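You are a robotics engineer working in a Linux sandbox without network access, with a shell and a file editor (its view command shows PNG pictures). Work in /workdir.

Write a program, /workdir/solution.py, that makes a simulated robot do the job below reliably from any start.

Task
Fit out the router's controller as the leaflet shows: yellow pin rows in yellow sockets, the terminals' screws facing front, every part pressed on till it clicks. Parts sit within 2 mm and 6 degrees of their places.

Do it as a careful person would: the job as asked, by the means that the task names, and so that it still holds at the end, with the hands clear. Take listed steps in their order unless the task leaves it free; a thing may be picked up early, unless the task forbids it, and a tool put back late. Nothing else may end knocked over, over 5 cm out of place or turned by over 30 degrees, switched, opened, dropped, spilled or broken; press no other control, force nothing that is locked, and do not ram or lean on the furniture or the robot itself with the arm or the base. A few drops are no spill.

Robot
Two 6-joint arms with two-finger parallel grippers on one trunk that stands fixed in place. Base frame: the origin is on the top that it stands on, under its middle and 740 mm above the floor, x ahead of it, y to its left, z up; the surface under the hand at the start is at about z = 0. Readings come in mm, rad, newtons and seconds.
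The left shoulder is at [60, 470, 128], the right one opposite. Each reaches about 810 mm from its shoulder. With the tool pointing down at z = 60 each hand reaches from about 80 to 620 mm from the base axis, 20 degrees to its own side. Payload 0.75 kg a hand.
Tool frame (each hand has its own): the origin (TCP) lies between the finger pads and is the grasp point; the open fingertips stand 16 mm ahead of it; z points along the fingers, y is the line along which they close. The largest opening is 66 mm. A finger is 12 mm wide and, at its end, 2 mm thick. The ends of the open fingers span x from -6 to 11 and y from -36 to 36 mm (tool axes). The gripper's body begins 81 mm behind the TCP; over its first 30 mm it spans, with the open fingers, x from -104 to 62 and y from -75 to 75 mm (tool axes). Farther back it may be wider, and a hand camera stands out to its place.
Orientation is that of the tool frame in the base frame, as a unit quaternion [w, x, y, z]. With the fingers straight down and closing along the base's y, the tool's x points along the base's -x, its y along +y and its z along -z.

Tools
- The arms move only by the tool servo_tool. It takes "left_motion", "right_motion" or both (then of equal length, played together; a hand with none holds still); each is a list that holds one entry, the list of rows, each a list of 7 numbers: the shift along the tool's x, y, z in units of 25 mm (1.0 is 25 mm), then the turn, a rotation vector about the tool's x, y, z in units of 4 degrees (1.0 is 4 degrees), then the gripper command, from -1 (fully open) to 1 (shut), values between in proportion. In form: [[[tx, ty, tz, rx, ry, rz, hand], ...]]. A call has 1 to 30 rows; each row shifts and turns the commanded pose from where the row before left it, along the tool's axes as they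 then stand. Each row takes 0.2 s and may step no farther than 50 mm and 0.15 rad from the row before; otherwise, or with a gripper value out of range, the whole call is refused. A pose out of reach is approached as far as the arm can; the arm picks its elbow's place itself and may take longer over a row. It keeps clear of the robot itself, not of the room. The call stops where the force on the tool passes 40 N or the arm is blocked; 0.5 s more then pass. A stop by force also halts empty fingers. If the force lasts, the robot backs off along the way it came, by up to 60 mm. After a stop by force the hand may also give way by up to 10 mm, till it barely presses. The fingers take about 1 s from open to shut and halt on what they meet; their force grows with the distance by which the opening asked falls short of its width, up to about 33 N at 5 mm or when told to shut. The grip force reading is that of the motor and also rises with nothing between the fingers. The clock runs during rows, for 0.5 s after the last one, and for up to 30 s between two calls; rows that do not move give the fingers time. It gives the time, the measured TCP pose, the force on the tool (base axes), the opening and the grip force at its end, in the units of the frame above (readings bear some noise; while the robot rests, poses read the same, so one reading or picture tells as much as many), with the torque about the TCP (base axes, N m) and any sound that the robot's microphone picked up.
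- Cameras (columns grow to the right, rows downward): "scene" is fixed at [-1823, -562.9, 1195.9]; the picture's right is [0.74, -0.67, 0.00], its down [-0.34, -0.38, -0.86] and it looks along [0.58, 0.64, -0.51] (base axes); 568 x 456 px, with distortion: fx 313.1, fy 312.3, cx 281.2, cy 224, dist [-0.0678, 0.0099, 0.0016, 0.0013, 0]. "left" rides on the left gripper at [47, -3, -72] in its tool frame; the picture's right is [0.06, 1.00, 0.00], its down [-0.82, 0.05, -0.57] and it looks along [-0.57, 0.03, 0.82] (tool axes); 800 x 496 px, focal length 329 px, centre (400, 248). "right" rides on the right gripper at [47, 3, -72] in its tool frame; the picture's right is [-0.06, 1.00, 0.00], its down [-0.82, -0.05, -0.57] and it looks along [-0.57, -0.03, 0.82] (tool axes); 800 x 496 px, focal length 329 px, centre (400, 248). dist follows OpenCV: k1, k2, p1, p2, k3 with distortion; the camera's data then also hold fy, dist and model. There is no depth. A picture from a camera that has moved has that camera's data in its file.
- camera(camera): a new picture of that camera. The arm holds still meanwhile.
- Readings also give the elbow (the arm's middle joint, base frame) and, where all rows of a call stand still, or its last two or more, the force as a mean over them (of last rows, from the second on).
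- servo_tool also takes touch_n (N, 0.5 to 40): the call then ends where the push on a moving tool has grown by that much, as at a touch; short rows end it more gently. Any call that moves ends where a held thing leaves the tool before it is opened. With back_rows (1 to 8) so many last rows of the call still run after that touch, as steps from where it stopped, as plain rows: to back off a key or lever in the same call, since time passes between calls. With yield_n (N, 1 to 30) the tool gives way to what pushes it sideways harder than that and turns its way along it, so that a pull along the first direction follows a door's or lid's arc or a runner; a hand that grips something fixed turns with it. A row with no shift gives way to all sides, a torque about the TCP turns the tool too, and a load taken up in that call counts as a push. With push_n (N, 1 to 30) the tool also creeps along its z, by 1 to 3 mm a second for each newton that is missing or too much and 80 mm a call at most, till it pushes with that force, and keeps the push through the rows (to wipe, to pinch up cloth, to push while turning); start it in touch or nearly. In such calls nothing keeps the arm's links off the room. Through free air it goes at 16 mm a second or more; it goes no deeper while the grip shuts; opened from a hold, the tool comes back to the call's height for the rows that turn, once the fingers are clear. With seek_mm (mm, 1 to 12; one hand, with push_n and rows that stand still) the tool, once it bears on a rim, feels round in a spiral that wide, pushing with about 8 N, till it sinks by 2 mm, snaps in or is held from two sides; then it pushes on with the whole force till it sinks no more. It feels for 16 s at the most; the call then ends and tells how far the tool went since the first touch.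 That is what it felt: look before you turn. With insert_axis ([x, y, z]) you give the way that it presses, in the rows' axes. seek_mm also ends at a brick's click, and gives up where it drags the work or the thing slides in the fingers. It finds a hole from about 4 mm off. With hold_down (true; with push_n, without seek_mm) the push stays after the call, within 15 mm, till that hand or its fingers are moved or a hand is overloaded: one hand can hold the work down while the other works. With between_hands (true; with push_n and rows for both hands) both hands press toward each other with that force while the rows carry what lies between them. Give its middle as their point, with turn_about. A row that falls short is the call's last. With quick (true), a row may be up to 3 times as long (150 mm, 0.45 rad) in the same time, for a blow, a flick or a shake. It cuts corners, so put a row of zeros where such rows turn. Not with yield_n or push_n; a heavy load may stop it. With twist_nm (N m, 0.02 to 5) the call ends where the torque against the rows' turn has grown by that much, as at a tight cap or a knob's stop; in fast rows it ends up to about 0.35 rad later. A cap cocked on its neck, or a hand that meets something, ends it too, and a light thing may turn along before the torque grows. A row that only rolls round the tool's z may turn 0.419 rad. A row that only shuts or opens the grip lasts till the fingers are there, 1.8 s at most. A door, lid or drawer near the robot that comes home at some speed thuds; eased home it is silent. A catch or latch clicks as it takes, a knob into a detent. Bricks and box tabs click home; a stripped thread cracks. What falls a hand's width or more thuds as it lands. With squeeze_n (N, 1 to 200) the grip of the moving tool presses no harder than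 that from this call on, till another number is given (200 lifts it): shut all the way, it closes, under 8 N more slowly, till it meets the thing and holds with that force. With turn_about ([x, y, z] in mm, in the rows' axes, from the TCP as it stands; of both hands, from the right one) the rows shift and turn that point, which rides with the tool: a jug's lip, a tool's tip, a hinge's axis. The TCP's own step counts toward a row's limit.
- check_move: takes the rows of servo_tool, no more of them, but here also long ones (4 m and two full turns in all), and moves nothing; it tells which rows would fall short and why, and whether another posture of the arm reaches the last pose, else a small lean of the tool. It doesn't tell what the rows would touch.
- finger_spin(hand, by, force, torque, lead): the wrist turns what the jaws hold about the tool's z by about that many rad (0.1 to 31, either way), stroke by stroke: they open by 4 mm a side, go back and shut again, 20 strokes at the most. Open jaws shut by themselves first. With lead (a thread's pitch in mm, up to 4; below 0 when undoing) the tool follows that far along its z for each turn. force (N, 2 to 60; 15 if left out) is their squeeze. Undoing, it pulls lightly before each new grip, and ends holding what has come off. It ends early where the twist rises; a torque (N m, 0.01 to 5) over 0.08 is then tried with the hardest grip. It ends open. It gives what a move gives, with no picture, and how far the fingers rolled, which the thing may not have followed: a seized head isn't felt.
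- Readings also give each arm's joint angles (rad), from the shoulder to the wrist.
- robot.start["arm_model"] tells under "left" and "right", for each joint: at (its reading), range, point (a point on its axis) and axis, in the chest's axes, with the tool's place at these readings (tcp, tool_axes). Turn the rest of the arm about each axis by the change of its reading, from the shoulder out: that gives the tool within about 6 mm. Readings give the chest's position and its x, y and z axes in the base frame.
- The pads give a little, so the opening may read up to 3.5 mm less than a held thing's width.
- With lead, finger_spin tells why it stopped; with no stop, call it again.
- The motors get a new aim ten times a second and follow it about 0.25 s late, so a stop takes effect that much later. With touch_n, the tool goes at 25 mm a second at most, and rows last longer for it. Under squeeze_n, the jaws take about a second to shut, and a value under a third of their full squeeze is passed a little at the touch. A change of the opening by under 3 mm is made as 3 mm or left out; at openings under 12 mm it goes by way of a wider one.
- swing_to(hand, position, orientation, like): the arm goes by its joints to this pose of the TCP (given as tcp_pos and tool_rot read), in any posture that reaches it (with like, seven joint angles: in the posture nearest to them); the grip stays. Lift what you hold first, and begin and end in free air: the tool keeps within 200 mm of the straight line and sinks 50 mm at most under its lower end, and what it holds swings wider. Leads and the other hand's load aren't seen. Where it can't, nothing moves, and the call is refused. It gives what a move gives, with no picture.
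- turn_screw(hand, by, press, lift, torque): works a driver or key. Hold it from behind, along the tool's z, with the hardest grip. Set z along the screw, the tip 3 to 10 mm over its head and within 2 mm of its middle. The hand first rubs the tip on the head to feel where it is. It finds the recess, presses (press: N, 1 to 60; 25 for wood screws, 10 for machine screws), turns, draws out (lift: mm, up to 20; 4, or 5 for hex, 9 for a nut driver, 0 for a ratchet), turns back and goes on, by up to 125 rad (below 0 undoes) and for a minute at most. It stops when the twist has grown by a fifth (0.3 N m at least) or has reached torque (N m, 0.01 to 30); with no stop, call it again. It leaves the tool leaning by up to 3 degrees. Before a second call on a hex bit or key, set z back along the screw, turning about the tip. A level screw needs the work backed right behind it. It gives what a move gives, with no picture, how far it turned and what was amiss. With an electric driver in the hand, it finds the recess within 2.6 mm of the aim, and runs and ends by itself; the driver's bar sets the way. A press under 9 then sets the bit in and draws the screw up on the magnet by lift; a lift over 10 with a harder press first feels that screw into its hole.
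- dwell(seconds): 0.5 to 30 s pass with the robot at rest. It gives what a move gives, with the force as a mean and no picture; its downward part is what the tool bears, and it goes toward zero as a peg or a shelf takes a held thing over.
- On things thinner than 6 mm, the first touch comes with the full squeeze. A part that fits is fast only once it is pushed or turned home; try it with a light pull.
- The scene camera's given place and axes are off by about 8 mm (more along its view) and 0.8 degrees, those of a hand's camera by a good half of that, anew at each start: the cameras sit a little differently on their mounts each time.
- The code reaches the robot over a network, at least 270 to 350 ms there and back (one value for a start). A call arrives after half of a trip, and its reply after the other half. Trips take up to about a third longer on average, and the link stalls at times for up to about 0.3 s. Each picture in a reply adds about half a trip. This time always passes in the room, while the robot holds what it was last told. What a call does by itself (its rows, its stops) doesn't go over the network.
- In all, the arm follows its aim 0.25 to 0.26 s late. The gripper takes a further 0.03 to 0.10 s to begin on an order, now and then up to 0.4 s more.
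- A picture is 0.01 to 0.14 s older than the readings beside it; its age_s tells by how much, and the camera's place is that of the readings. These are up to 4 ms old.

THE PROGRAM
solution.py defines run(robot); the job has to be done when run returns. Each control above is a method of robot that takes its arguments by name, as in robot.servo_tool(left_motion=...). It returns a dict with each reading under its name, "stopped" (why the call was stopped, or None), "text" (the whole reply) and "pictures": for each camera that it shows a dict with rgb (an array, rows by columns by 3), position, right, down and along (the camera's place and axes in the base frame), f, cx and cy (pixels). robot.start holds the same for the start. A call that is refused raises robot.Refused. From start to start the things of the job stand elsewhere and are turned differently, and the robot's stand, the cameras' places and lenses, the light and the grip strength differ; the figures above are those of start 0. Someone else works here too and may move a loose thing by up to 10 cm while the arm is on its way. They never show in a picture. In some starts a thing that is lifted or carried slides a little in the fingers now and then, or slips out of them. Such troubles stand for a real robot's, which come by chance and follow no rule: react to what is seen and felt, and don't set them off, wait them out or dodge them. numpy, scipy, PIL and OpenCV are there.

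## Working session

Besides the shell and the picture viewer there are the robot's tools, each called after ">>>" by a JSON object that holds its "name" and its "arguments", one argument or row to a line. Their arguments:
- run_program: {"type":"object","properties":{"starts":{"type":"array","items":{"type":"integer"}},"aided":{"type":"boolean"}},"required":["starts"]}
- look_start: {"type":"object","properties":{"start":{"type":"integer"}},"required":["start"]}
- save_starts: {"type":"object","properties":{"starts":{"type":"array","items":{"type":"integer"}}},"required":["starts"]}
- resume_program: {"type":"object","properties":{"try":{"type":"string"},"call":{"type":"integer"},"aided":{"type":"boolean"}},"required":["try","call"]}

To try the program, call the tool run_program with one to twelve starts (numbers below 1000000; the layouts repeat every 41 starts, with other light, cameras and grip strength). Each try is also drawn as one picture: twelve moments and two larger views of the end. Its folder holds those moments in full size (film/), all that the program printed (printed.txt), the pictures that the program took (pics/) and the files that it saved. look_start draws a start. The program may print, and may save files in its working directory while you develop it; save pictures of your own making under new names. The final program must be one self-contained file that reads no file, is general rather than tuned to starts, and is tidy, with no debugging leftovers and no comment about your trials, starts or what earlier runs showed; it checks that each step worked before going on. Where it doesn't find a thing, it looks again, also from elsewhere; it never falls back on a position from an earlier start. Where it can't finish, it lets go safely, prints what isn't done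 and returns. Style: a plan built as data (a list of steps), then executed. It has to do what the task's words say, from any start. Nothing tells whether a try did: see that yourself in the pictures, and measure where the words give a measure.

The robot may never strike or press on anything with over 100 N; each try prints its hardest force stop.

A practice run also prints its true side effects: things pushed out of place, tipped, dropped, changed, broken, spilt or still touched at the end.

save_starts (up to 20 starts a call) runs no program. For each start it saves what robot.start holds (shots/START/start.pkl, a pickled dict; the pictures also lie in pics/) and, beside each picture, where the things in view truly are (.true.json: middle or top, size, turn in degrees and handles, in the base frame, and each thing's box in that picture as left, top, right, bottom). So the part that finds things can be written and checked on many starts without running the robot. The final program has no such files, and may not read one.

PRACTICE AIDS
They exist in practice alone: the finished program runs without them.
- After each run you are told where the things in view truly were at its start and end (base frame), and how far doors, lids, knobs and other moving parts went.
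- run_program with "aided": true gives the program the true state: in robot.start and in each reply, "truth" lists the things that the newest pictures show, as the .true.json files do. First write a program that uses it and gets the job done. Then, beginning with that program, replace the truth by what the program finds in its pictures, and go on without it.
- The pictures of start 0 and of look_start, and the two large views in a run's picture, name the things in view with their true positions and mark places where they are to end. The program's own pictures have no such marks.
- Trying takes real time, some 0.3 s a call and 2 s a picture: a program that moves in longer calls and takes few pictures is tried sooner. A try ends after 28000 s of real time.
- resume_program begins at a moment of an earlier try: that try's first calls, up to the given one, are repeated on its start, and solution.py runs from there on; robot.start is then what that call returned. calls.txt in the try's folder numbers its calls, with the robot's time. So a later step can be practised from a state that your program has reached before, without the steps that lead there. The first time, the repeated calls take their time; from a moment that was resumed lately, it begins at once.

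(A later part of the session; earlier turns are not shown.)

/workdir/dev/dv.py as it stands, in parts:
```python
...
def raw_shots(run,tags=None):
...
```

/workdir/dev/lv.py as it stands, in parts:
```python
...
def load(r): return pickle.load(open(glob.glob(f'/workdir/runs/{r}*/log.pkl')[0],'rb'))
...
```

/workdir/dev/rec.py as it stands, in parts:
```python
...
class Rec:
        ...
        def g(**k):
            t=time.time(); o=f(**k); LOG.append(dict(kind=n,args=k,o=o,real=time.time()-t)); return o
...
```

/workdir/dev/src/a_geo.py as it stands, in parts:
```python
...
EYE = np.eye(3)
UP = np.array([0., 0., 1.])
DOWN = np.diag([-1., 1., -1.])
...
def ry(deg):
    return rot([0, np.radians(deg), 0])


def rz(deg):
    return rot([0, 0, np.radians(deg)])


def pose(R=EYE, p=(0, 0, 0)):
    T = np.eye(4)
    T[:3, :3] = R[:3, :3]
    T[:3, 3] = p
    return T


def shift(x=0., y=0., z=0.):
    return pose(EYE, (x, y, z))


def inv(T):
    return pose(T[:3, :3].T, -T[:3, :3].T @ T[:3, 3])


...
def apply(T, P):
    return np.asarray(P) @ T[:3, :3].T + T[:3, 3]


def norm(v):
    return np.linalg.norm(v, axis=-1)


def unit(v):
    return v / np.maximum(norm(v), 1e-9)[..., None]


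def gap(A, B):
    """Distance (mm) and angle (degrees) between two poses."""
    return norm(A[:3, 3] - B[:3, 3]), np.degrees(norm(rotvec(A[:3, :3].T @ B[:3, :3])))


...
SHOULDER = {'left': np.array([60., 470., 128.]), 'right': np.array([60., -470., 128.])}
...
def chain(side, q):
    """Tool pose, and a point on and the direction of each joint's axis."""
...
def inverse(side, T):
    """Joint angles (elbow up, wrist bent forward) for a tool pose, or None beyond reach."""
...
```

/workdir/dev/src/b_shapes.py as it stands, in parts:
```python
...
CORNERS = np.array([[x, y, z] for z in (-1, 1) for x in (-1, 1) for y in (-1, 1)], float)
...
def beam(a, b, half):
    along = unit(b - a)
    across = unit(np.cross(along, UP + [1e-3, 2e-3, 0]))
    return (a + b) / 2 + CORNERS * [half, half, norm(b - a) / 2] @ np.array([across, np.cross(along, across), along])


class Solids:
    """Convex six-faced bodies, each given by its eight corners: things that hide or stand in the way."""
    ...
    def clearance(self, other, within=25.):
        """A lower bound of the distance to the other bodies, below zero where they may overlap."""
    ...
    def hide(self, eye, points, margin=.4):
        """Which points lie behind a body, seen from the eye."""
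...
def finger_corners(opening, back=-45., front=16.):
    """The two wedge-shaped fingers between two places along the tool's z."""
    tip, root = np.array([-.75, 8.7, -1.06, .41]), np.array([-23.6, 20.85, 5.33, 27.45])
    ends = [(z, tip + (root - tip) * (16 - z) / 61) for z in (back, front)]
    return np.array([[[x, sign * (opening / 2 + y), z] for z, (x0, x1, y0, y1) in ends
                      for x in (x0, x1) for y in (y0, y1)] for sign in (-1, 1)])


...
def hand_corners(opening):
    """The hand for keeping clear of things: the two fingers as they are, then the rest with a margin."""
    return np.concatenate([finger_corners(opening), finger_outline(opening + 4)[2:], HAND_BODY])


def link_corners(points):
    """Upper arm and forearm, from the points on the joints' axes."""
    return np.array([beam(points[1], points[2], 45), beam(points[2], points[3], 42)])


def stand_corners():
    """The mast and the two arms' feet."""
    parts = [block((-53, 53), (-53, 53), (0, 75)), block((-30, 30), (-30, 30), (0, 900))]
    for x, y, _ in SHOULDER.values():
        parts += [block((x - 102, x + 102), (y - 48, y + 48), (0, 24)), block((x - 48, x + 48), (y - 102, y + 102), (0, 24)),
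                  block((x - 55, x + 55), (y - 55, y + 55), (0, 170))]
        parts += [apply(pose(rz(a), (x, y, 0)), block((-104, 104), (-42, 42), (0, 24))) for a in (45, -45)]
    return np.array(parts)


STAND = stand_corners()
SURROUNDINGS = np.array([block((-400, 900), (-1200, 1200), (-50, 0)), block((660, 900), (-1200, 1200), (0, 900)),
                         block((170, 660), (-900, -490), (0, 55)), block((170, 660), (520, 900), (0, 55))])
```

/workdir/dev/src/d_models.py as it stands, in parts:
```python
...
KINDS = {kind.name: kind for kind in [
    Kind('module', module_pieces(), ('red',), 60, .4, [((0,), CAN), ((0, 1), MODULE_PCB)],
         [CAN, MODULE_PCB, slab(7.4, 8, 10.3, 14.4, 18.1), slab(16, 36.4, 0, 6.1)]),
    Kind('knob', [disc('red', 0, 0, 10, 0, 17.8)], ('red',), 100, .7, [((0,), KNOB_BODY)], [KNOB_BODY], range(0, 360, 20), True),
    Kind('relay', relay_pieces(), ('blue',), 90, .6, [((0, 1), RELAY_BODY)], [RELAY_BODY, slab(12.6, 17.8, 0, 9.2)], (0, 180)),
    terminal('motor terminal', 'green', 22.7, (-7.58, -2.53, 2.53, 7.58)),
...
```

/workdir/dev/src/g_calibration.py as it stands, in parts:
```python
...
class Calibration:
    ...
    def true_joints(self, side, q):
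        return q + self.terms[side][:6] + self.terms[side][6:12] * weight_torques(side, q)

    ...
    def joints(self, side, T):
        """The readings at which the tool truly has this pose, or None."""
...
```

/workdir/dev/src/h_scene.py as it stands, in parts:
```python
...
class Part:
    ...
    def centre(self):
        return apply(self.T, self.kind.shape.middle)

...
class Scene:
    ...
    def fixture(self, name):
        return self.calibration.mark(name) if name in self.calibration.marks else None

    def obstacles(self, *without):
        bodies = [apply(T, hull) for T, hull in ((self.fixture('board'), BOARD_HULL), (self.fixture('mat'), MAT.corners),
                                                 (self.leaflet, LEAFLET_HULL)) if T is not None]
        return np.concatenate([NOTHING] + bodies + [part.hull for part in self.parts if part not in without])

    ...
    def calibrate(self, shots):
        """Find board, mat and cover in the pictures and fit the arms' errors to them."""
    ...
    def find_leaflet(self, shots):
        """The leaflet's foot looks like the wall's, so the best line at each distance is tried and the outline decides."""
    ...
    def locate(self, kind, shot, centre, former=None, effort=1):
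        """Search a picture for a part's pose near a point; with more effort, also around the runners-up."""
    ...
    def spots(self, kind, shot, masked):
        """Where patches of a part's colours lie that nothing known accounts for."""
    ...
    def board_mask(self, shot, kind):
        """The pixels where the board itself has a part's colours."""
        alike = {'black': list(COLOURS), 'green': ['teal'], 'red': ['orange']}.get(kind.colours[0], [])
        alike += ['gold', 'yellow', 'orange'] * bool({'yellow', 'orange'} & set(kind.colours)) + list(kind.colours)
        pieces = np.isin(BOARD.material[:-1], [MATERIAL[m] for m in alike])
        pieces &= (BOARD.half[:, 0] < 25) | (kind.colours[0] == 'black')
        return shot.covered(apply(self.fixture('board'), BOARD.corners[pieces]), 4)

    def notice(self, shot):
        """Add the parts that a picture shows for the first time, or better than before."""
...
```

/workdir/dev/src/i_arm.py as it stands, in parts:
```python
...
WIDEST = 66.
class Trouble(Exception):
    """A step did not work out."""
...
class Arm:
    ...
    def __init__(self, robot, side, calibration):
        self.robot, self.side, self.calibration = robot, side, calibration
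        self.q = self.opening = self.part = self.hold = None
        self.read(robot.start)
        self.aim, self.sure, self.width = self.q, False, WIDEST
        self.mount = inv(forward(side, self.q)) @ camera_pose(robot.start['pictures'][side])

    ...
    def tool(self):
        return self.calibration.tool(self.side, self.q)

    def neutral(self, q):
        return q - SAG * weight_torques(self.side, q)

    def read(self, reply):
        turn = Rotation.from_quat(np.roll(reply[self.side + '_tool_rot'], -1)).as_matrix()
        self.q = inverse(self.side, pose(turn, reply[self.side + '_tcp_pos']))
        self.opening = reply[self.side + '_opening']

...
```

```bash
cd /workdir/dev; cat > src/j_planner.py <<'E'


# ---------------------------------------------------------------- grasps

FINGERTIP = np.array([4., 0., 16.])


class Grasp:
    """A way to hold a part: the tool's pose in the part's frame, the width held, and how unsteady the hold is."""

    def __init__(self, T, width, cost=0.):
        self.T, self.width, self.cost = T, round(width, 1), cost

    def hand(self, *spares):
        return apply(self.T, np.concatenate([hand_corners(self.width + spares[0])]
                                            + [finger_corners(self.width + spare) for spare in spares[1:]]))


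@functools.lru_cache(None)
def grasps(kind):
    """All ways in which the fingertips can lie on one of a part's pads."""
    found, hull, grid = [], Solids(kind.hull), np.linspace(-.95, .95, 20)
    angles = range(-30, 31, 15) if kind.stands else range(-180, 180, 15)
    for axis, pad in kind.pads:
        middle, half, along = pad.mean(0), np.ptp(pad, axis=0) / 2, EYE[1 - axis]
        face = middle + half * (grid[:, None, None] * along + grid[:, None] * UP).reshape(-1, 3)
        for angle, across in itertools.product(np.radians(angles), (EYE[axis], -EYE[axis])):
            ahead = along * np.sin(angle) - UP * np.cos(angle)
            R = np.array([np.cross(across, ahead), across, ahead]).T
            wide, width, deep = half @ np.abs(R) * [1, 2, 1]
            for depth, aside in itertools.product((3.3, 4.6, 6.5, 9, 12), (0,) if kind.stands else (0, -3.5, 3.5, -7, 7)):
                if depth > 2 * deep + 1 or abs(aside) > max(wide - 2, 0):
                    continue
                T = pose(R, middle + R @ ([aside, 0, depth - deep] - FINGERTIP))
                x, _, z = (FINGERTIP - apply(inv(T), face)).T
                touched = (z > 0) & (np.abs(x) < 4.7 + .28 * z)
                area = touched.mean() * 4 * half[2] * (half @ along)
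                if area > 14 and Solids(apply(T, finger_corners(width + 3, front=17))).clearance(hull, 1) > 0:
                    found.append(Grasp(T, width, 35 / area + .04 * abs(face[touched].mean(0) @ along)))
    spins = kind.twins[:len(kind.twins) // 2] if kind.shape.round[0] else kind.twins[:1]
    return [Grasp(spin @ grasp.T, grasp.width, grasp.cost) for spin in spins for grasp in found]


# ---------------------------------------------------------------- planning

EASY_LOW = np.array([-2.9, -1.7, .58, -2.9, .22, -2.92])
EASY_HIGH = np.array([2.9, 1.16, 2.85, 2.9, 2.1, 2.92])
OTHER = {'left': 'right', 'right': 'left'}
HOVER, STAND_OFF = 38., 60.
MEETING_TURNS = [rz(a) @ ry(tilt) @ rz(roll - a) @ DOWN for tilt in (0, 22, 45, 68, 90)
                 for a in range(0, 360 if tilt else 1, 30) for roll in range(0, 360, 20)]
MEETING_PLACES = [(x, y, 175) for x in (210, 280) for y in (-90, 0, 90)]


def strain(q):
    """How near the joints are to their ends; infinite beyond them."""
    room = -np.ones(1) if q is None else np.minimum(q - EASY_LOW, EASY_HIGH - q)
    return np.inf if room.min() < 0 else float((np.maximum(1 - room / .3, 0) ** 2).sum())


def shortfall(value, wanted):
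    return max(1 - value / wanted, 0) ** 2


def home(side):
    return pose(DOWN, (280, np.sign(SHOULDER[side][1]) * 390, 270))


class Option:
    """One arm's grasp of a part at some place, the opening to come and go with, and what speaks against it."""

    def __init__(self, cost, side, grasp, opening, seat=None, twin=None):
        self.cost, self.side, self.grasp, self.opening, self.seat, self.twin = cost, side, grasp, opening, seat, twin


class Planner:
    """Works out grasps, hand-overs, views and routes that keep clear of everything known."""

    def __init__(self, scene, arms):
        self.scene, self.arms, self.calibration = scene, arms, scene.calibration

    def room(self, *without, arm=None):
        bodies = [SURROUNDINGS, STAND, self.scene.obstacles(*without, *(arm.part for arm in self.arms.values()))]
        if arm:
            other = self.arms[OTHER[arm.side]]
            bodies.append(other.bodies(other.q))
        return Solids(np.concatenate(bodies))

    def reach(self, side, *poses):
        return max(strain(self.calibration.joints(side, T)) for T in poses)

    def option(self, side, place, grasp, room, slack=0.):
        """How well a hand can be on a part that rests at this place, if it can."""
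        T = place @ grasp.T
        if T[2, 2] > -.76 or strain(inverse(side, T @ shift(z=-10))) > 9 and norm(T[:3, 3] - SHOULDER[side]) > 720:
            return None
        cost = grasp.cost + 4 * (1 + T[2, 2]) + self.reach(side, T, T @ shift(z=-HOVER), shift(z=HOVER) @ T)
        if cost == np.inf:
            return None
        body = Solids(apply(T, hand_corners(grasp.width + 8)[2:])).clearance(room, 15)
        tips = Solids(apply(T, finger_corners(grasp.width + 4.5))).clearance(room, 2)
        if body < 2 - slack or tips < .2 - slack:
            return None
        openings = []
        for spare, penalty in ((14, 0), (8.5, .35), (4.5, 1.2)):
            opening = min(grasp.width + spare, WIDEST)
            beside = Solids(apply(T, finger_corners(opening, front=13.5))).clearance(room, 3)
            openings.append((penalty + 2.5 * shortfall(beside, 2.7), opening))
            if beside > 2.5:
                break
        penalty, opening = min(openings)
        return Option(cost + penalty + shortfall(body, 15) + .4 * shortfall(tips, 2), side, grasp, opening)

    def picks(self, side, part, place):
        room = self.room(part)
        options = (self.option(side, place, grasp, room) for grasp in grasps(part.kind))
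        return sorted(filter(None, options), key=lambda option: option.cost)

    def seating(self, side, grasp, seats, room, slack=0.):
        """The best of the seats for a part held in this way, if any can be reached."""
        options = []
        for seat in seats:
            for twin in seat.kind.twins:
                option = self.option(side, self.scene.fixture('board') @ seat.T @ twin, grasp, room, slack)
                if option:
                    option.seat, option.twin = seat, twin
                    options.append(option)
        return min(options, key=lambda option: option.cost, default=None)

    def seatings(self, side, part, seats):
        room = self.room(part)
        options = (self.seating(side, grasp, seats, room) for grasp in grasps(part.kind) if grasp.T[2, 2] < -.76)
        return sorted(filter(None, options), key=lambda option: option.cost)

    @staticmethod
    def crossing(giver, taker):
        """The cost of two hands holding one part at once, and the opening that the second comes with."""
        if giver.T[:3, 2] @ taker.T[:3, 2] > .4:
            return np.inf, None
        first, choices = Solids(giver.hand(2, 9)), []
        for spare, penalty in ((14, 0), (9, .35)):
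            hand = taker.hand(spare, 2)
            fingers = Solids(hand).clearance(first, 4)
            if fingers > .8:
                body = Solids(hand[4:-2]).clearance(first, 20)
                choices.append((penalty + 2.5 * shortfall(fingers, 4) + shortfall(body, 20), taker.width + spare))
            if not .8 < fingers < 3:
                break
        return min(choices, default=(np.inf, None))

    def best_pair(self, firsts, seconds, tries=2500):
        """The cheapest pair of a giver's and a taker's option, with the taker's opening for the hand-over."""
        best = (np.inf, None, None, None)
        pairs = [(a.cost + b.cost, a, b) for a in firsts for b in seconds if a.grasp.T[:3, 2] @ b.grasp.T[:3, 2] < .4]
        for cost, a, b in sorted(pairs, key=lambda pair: pair[0])[:tries]:
            if cost > best[0] - .15:
                break
            extra, opening = self.crossing(a.grasp, b.grasp)
            if cost + extra < best[0]:
                best = cost + extra, a, b, opening
        return best

    def from_table(self, part, place, seats):
        """The best way to pick a part up, counting what has to follow: its cost and the option."""
        ways, room = [], self.room(part)
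        picks = {side: self.picks(side, part, place) for side in self.arms}
        for side, options in picks.items():
            for pick in options:
                if ways and pick.cost + pick.grasp.cost > min(way[0] for way in ways):
                    break
                seating = self.seating(side, pick.grasp, seats, room) if pick.grasp.T[2, 2] < -.76 else None
                ways.append((pick.cost + (seating.cost if seating else 20 + pick.cost), pick))
        for side, options in picks.items():
            if options and not part.kind.stands and min(way[0] for way in ways) > 6:
                cost, pick, _, _ = self.best_pair(options, self.seatings(OTHER[side], part, seats))
                ways.append((cost + 3, pick))
        return min(ways, key=lambda way: way[0], default=(np.inf, None))

    def meeting(self, giver, taker, grasp):
        """Where to hold a part so that the other hand can take it with this grasp: the giver's readings."""
        between, choices = inv(grasp.T) @ inv(giver.hold), []
        for R, place in itertools.product(MEETING_TURNS, MEETING_PLACES):
            T = pose(R, place)
            given = T @ between
            if given[2, 2] < .3 and given[1, 2] * SHOULDER[giver.side][1] < 150:
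                qs = inverse(taker.side, T), inverse(giver.side, given)
                cost = sum(map(strain, qs))
                if cost < np.inf:
                    choices.append((cost + .5 * R[2, 2] + sum(.1 * q[3] ** 2 + .03 * q[5] ** 2 + .5 * shortfall(q[4], .9)
                                                              for q in qs), T, given))
        room = self.room()
        for _, T, given in sorted(choices, key=lambda choice: choice[0])[:60]:
            if (self.reach(taker.side, T, T @ shift(z=-STAND_OFF)) < 1.5
                    and self.reach(giver.side, given, given @ shift(z=-STAND_OFF)) < 1.5):
                qs = self.calibration.joints(giver.side, given), self.calibration.joints(taker.side, T)
                a, b = giver.bodies(qs[0]), taker.bodies(qs[1])
                if (min(Solids(a).clearance(room), Solids(b).clearance(room)) > 24
                        and min(Solids(a[:1]).clearance(Solids(b)), Solids(b[:1]).clearance(Solids(a))) > 24):
                    return qs[0]
        raise Trouble('the hands cannot meet')

    def view(self, part, distance, earlier):
        """An arm and its readings for a clear, slanting look at a part, unlike the earlier directions."""
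        choices, room = [], self.room(part)
        points = apply(part.T, part.kind.shape.middle + .5 * np.ptp(part.kind.shape.points, axis=0) * CORNERS * .7)
        for arm, yaw, tilt in itertools.product(self.arms.values(), range(-180, 180, 20), (-10, 5, 20, 35)):
            R, mount = rz(yaw) @ ry(-tilt) @ DOWN, self.scene.mounts[arm.side]
            line = R @ ry(-28) @ UP
            T = pose(R, part.centre - distance * line - R @ mount[:3, 3])
            q = self.calibration.joints(arm.side, T)
            if arm.part is None and strain(q) < np.inf:
                cost = strain(q) + abs(tilt - 7) / 25 + .15 * np.abs(q - arm.q).sum() + norm(T[:2, 3] - SHOULDER[arm.side][:2]) / 400
                cost += sum(2 * shortfall(norm(line - other), .7) for other in earlier)
                cost += 1.5 * (1 - abs(line @ part.T[:3, 0])) * ('terminal' in part.kind.name)
                choices.append((cost + 4 * room.hide((T @ mount)[:3, 3], points).mean(), arm, q, line))
        for _, arm, q, line in sorted(choices, key=lambda choice: choice[0]):
            if Solids(arm.bodies(q, WIDEST)).clearance(room) > 16:
                return arm, q, line
        raise Trouble(f'there is no view of the {part.kind.name}')

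    def route(self, arm, goal):
        """Joint readings to go through, one after the other, so as to keep clear of everything."""
        room = self.room(arm=arm)
        ends = [(self.calibration.tool(arm.side, q), Solids(arm.bodies(q)).clearance(room)) for q in (arm.q, goal)]

        def around(T):
            moves = [shift(z=45) @ T, T @ shift(z=-60), shift(z=110) @ T,
                     shift(*(70 * unit(home(arm.side)[:3, 3] - T[:3, 3]) + 50 * UP)) @ T]
            return [q for q in (self.calibration.joints(arm.side, T) for T in moves) if strain(q) < np.inf]

        @functools.lru_cache(None)
        def clear(i, j):
            for q in np.linspace(nodes[i], nodes[j], 3 + int(np.abs(nodes[i] - nodes[j]) @ [30, 30, 22, 12, 12, 7]))[1:]:
                at = self.calibration.tool(arm.side, q)
                need = min([20] + [had - 2.5 + .25 * max(gap(T, at)[0] - 4, 0) for T, had in ends])
                if Solids(arm.bodies(q)).clearance(room, 21) < need:
                    return False
            return True

        leaving, coming = around(ends[0][0]), around(ends[1][0])
        hubs = [np.r_[inverse(arm.side, shift(x, -np.sign(SHOULDER[arm.side][1]) * y) @ home(arm.side))[:5], roll]
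                for x, y in ((0, 0), (-50, 170)) for roll in ((arm.q[5] + goal[5]) / 2, arm.q[5], goal[5])]
        nodes, first = [arm.q, goal, *leaving, *hubs, *coming], np.cumsum([2, len(leaving), len(hubs), len(coming)])
        stages = [[()] + [(i,) for i in range(a, b)] for a, b in zip(first, first[1:])]
        paths = [(0, *a, *b, *c, 1) for a, b, c in itertools.product(*stages)]
        for path in sorted(paths, key=lambda path: sum(.4 + np.abs(nodes[i] - nodes[j]).max() for i, j in zip(path, path[1:]))):
            if all(clear(i, j) for i, j in zip(path, path[1:])):
                return [nodes[i] for i in path[1:]]
        raise Trouble(f'the {arm.side} arm has no clear way')
E
python3 - <<'E'
s=open('/workdir/dev/src/i_arm.py').read()
s=s.replace("    def neutral(self, q):",'''    def bodies(self, q, opening=None):
        """Forearm, hand and load at these readings."""
        _, points, _ = chain(self.side, self.calibration.true_joints(self.side, q))
        hand = [hand_corners(round(opening or max(self.width, self.opening)))]
        if self.part:
            hand.append(apply(self.hold, self.part.kind.hull))
        return np.concatenate([beam(points[2], points[3], 42)[None], apply(self.calibration.tool(self.side, q), np.concatenate(hand))])

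    def neutral(self, q):''')
s=s.replace("self.q = self.opening = self.part = self.hold = None","self.q = self.opening = self.part = self.hold = self.held = None")
open('/workdir/dev/src/i_arm.py','w').write(s)
s=open('/workdir/dev/src/b_shapes.py').read()
a=s.index("def link_corners");b=s.index("def stand_corners")
s=s[:a]+s[b:]
open('/workdir/dev/src/b_shapes.py','w').write(s)
s=open('/workdir/dev/src/d_models.py').read()
s=s.replace("range(0, 360, 20), True)","range(0, 360, 30), True)")
s+='''

class Seat:
    """Where a part's origin is on the board when it is pressed home, and how far above that it first touches."""

    def __init__(self, kind, x, y, z, entry):
        self.kind, self.T, self.entry = KINDS[kind], shift(x, y, z), entry


PLAN = [
    ('stepper drivers', [Seat('driver', 34, y, 12, 6.5) for y in (46, 0, -46)]),
    ('processor module', [Seat('module', -5, 8, 12, 6.5)]),
    ('relay', [Seat('relay', -5, 66, 12, 6.5)]),
    ('fuse', [Seat('fuse', -5, -41, 11.5, 7)]),
    ('motor terminals', [Seat('motor terminal', -50, y, 10.3, 8.5) for y in (68, 24, -20)]),
    ('power terminal', [Seat('power terminal', -50, -66, 10.3, 8.5)]),
    ('cover', [Seat('cover', 16, 0, 41.2, 6)]),
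    ('fan', [Seat('fan', 16, 0, 44.2, 12)]),
    ('speed knob', [Seat('knob', -5, -74, 46, 12)]),
]
'''
open('/workdir/dev/src/d_models.py','w').write(s)
E
cat > t30.py <<'E'
from dv import *
import os
NM={'stepper driver':'driver','processor module':'module','speed knob':'knob'}
def scene(s):
    f=f'/tmp/scene{s}.pkl'
    sc,S,truth=raw_shots(f'007_start{s}',['survey','part']);sv=[x for x in S if x.e['tag']=='survey']
    if os.path.exists(f):
        sc.calibration,sc.leaflet,P=pickle.load(open(f,'rb'))
    else:
        sc.calibrate(sv);sc.find_leaflet(sv);best={}
        for sh in sv: sc.notice(sh)
        for sh in S:
            if sh.e['tag']!='part': continue
            sc.place(sh);t=sh.e['thing'];k=KINDS[NM.get(t['name'],t['name'])];pts=sc.spots(k,sh,(sh.hidden>0)|sc.board_mask(sh,k));c=min(pts+[np.array(t['centre'])+[0,0,99]],key=lambda p:norm(p-t['centre']))
            if norm(c-t["centre"])>25: c=np.array(t["centre"])
            seen=sc.locate(k,sh,c,effort=4);key=tuple(t['centre'])
            if key not in best or seen.trust>best[key][1].trust: best[key]=(k.name,seen)
        P=list(best.values());pickle.dump((sc.calibration,sc.leaflet,P),open(f,'wb'))
    sc.parts=[Part(KINDS[n],seen) for n,seen in P if seen.trust>.45]
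    return sc
class FakeArm(Arm):
    def __init__(s,side,cal):
        s.side=side;s.calibration=cal;s.q=cal.joints(side,home(side));s.part=s.hold=None;s.width=s.opening=66
def ang(g): return f"{'xy'[int(abs(g.T[1,1])>.5)]}{g.width:.0f}/{np.degrees(np.arccos(-g.T[2,2])):.0f}@{apply(g.T,FINGERTIP).round(1)}"
if __name__=='__main__':
  t=time.time();print({n:len(grasps(k)) for n,k in KINDS.items()},time.time()-t)
  for s in map(int,sys.argv[1:]):
    sc=scene(s);arms={x:FakeArm(x,sc.calibration) for x in SHOULDER};pl=Planner(sc,arms);print(s,'board',sc.fixture('board')[:2,3])
    for name,seats in PLAN:
        seats=list(seats)
        for p in [p for p in sc.parts if p.kind is seats[0].kind][:len(seats)]:
            t=time.time();c,o=pl.from_table(p,p.T,seats);msg=f"{p.kind.name[:6]} {p.centre.round()} tilt {np.degrees(np.arccos(p.T[2,2])):.0f} cost {c:.1f} {time.time()-t:.1f}s"
            if o:
                A=arms[o.side];msg+=f" {o.side[0]} {o.cost:.1f} {ang(o.grasp)} +{o.opening-o.grasp.width:.0f}";A.part=p;A.hold=inv(o.grasp.T)
                st=pl.seating(o.side,o.grasp,seats,pl.room(p))
                if st: msg+=f" seat {st.cost:.1f}"
                elif c<20:
                    c2,_,st,op=pl.best_pair([Option(0,o.side,o.grasp,0)],pl.seatings(OTHER[o.side],p,seats));t=time.time()
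                    try: q=pl.meeting(A,arms[OTHER[o.side]],st.grasp);msg+=f" PASS x{c2-st.cost:.1f} {ang(st.grasp)} seat {st.cost:.1f} q{q.round(1)} {time.time()-t:.1f}s"
                    except Trouble as e: msg+=str(e)
                A.part=None;seat=st.seat if st else seats[0];seats.remove(seat);p.T=sc.fixture('board')@seat.T
            print(' ',msg)
E
export OMP_NUM_THREADS=1 OPENBLAS_NUM_THREADS=1; (python3 t30.py 0 > /tmp/o0 2>&1 &  python3 t30.py 5 > /tmp/o1 2>&1; wait); cat /tmp/o0 /tmp/o1
```

```text
{'module': 860, 'knob': 252, 'relay': 1768, 'motor terminal': 1544, 'power terminal': 1472, 'fuse': 1164, 'driver': 1336, 'fan': 60, 'cover': 40} 2.577634334564209
0 board [221.9  -49.12]
  driver [348. 293.  13.] tilt 179 cost 4.1 2.0s l 0.8 x20/180@[ 0.   0.  10.7] +14 PASS x0.0 y11/0@[ 0.  0. 13.] seat 0.3 q[-1.8  0.1  2.4  1.9  1.3 -1.8] 0.2s
  driver [302. 191.  18.] tilt 100 cost 4.1 1.3s l 0.8 x20/105@[0.  3.9 9.2] +14 PASS x0.0 y11/0@[ 0.  0. 13.] seat 0.3 q[-0.9  0.7  1.4 -1.3  1.7 -1. ] 0.1s
  driver [215. 148.  18.] tilt 100 cost 4.1 0.8s l 0.8 x20/105@[0.  3.9 9.2] +14 PASS x0.0 y11/0@[ 0.  0. 13.] seat 0.3 q[-0.7  0.5  1.8 -1.2  1.8  2.1] 0.1s
  module [ 85. 329.   9.] tilt 1 cost 1.8 0.3s l 0.9 y44/15@[-1.2  0.   3.7] +14 seat 0.9
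  relay [ 76. 199.   7.] tilt 89 cost 3.9 1.3s l 0.4 y20/90@[-4.2  0.  13.1] +14 PASS x0.2 x16/0@[ 0.  0. 15.] seat 0.3 q[-1.8  0.3  2.1  1.6  1.5  1.1] 0.2s
  fuse [330. -60.   2.] tilt 85 cost 6.2 2.1s r 1.3 y19/90@[ 0.9  0.  12.8] +14 PASS x0.9 x5/15@[ 0.   0.5 14.7] seat 1.0 q[ 1.7  0.3  2.1 -1.5  1.6 -0.8] 0.2s
  motor  [179. 276.  17.] tilt 91 cost 3.9 1.2s l 0.6 y23/105@[-4.3  0.  16.2] +14 PASS x0.0 x12/0@[ 0.  0. 10.] seat 0.2 q[-0.7  0.5  1.7 -1.2  1.7 -0.9] 0.2s
  motor  [244. 232.  17.] tilt 89 cost 3.9 1.0s l 0.6 y23/105@[-4.3  0.  16.2] +14 PASS x0.0 x12/0@[ 0.  0. 10.] seat 0.2 q[-0.7  0.5  1.7 -1.2  1.7 -0.9] 0.2s
  motor  [277. 129.  22.] tilt 1 cost 0.5 0.4s l 0.3 y23/0@[ 0.  0. 10.] +14 seat 0.3
  power  [157.  82.  12.] tilt 113 cost inf 0.2s
  cover [ 248. -285.    7.] tilt 0 cost 0.7 0.0s r 0.3 x47/0@[0. 0. 6.] +14 seat 0.3
  fan [  92. -312.   11.] tilt 0 cost 0.7 0.1s r 0.4 x40/0@[ 0.  0. 16.] +14 seat 0.2
  knob [  52. -141.    9.] tilt 2 cost 0.5 0.4s r 0.2 y20/0@[0. 0. 6.] +14 seat 0.2
{'module': 860, 'knob': 252, 'relay': 1768, 'motor terminal': 1544, 'power terminal': 1472, 'fuse': 1164, 'driver': 1336, 'fan': 60, 'cover': 40} 2.598667860031128
5 board [323.45 -96.25]
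  driver [370. 153.  18.] tilt 100 cost 4.1 1.7s l 0.8 x20/105@[0.  3.9 9.2] +14 PASS x0.0 y11/0@[ 0.  0. 13.] seat 0.3 q[-0.7  0.8  1.1 -1.4  1.8 -1.3] 0.2s
  driver [163.  72.  11.] tilt 180 cost 4.1 1.7s l 0.8 x20/180@[ 0.   0.  10.7] +14 PASS x0.0 y11/0@[ 0.  0. 13.] seat 0.3 q[-0.9  1.   0.9 -1.6  1.7  0.4] 0.2s
  driver [ 232. -170.   11.] tilt 179 cost 4.9 0.9s l 1.6 x20/150@[ 0.  -3.2 13.7] +14 PASS x0.0 y11/0@[ 0.  0. 13.] seat 0.3 q[-0.5  0.6  1.9 -1.7  1.8  2.3] 0.1s
  module [ 439. -104.    8.] tilt 1 cost 1.5 0.3s r 0.8 x13/0@[ 0.  -0.9 11.4] +14 seat 0.8
  relay [234.  -1.   9.] tilt 90 cost 3.9 1.4s l 0.4 y20/90@[ 4.2  0.  13.1] +14 PASS x0.2 x16/0@[ 0.  0. 15.] seat 0.3 q[-0.7  0.4  1.7 -1.1  1.7 -1.1] 0.2s
  fuse [ 318. -275.    1.] tilt 88 cost 6.6 0.3s r 1.3 y19/90@[ 0.9  0.  12.8] +14 PASS x0.8 x5/30@[ 0.  -2.5 15.5] seat 1.5 q[ 1.5  0.2  1.9 -1.6  0.9 -0.6] 0.2s
  motor  [283. 161.  23.] tilt 1 cost 0.5 0.4s l 0.2 x12/0@[ 0.  0. 10.] +14 seat 0.2
  motor  [276. 111.  23.] tilt 1 cost 0.9 0.5s l 0.5 x12/15@[ 0.  -0.6 12.8] +14 seat 0.5
  motor  [307.  94.  23.] tilt 1 cost 1.3 0.5s r 0.8 x12/15@[ 0.  -2.8 11.9] +14 seat 0.6
  power  [271.  13.   9.] tilt 98 cost 4.4 1.1s l 0.6 y17/105@[-1.4  0.  15.5] +14 PASS x0.3 x12/0@[ 0.   0.  15.5] seat 0.5 q[-0.7  0.6  1.6 -1.5  1.5 -1. ] 0.2s
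  cover [ 285. -407.    7.] tilt 0 cost 0.7 0.0s r 0.3 x47/0@[0. 0. 6.] +14 seat 0.3
  fan [ 412. -244.   12.] tilt 1 cost 0.4 0.1s r 0.2 x40/0@[ 0.  0. 16.] +14 seat 0.2
  knob [ 468. -392.   11.] tilt 4 cost 0.5 0.4s r 0.2 x20/0@[0. 0. 6.] +14 seat 0.2
```

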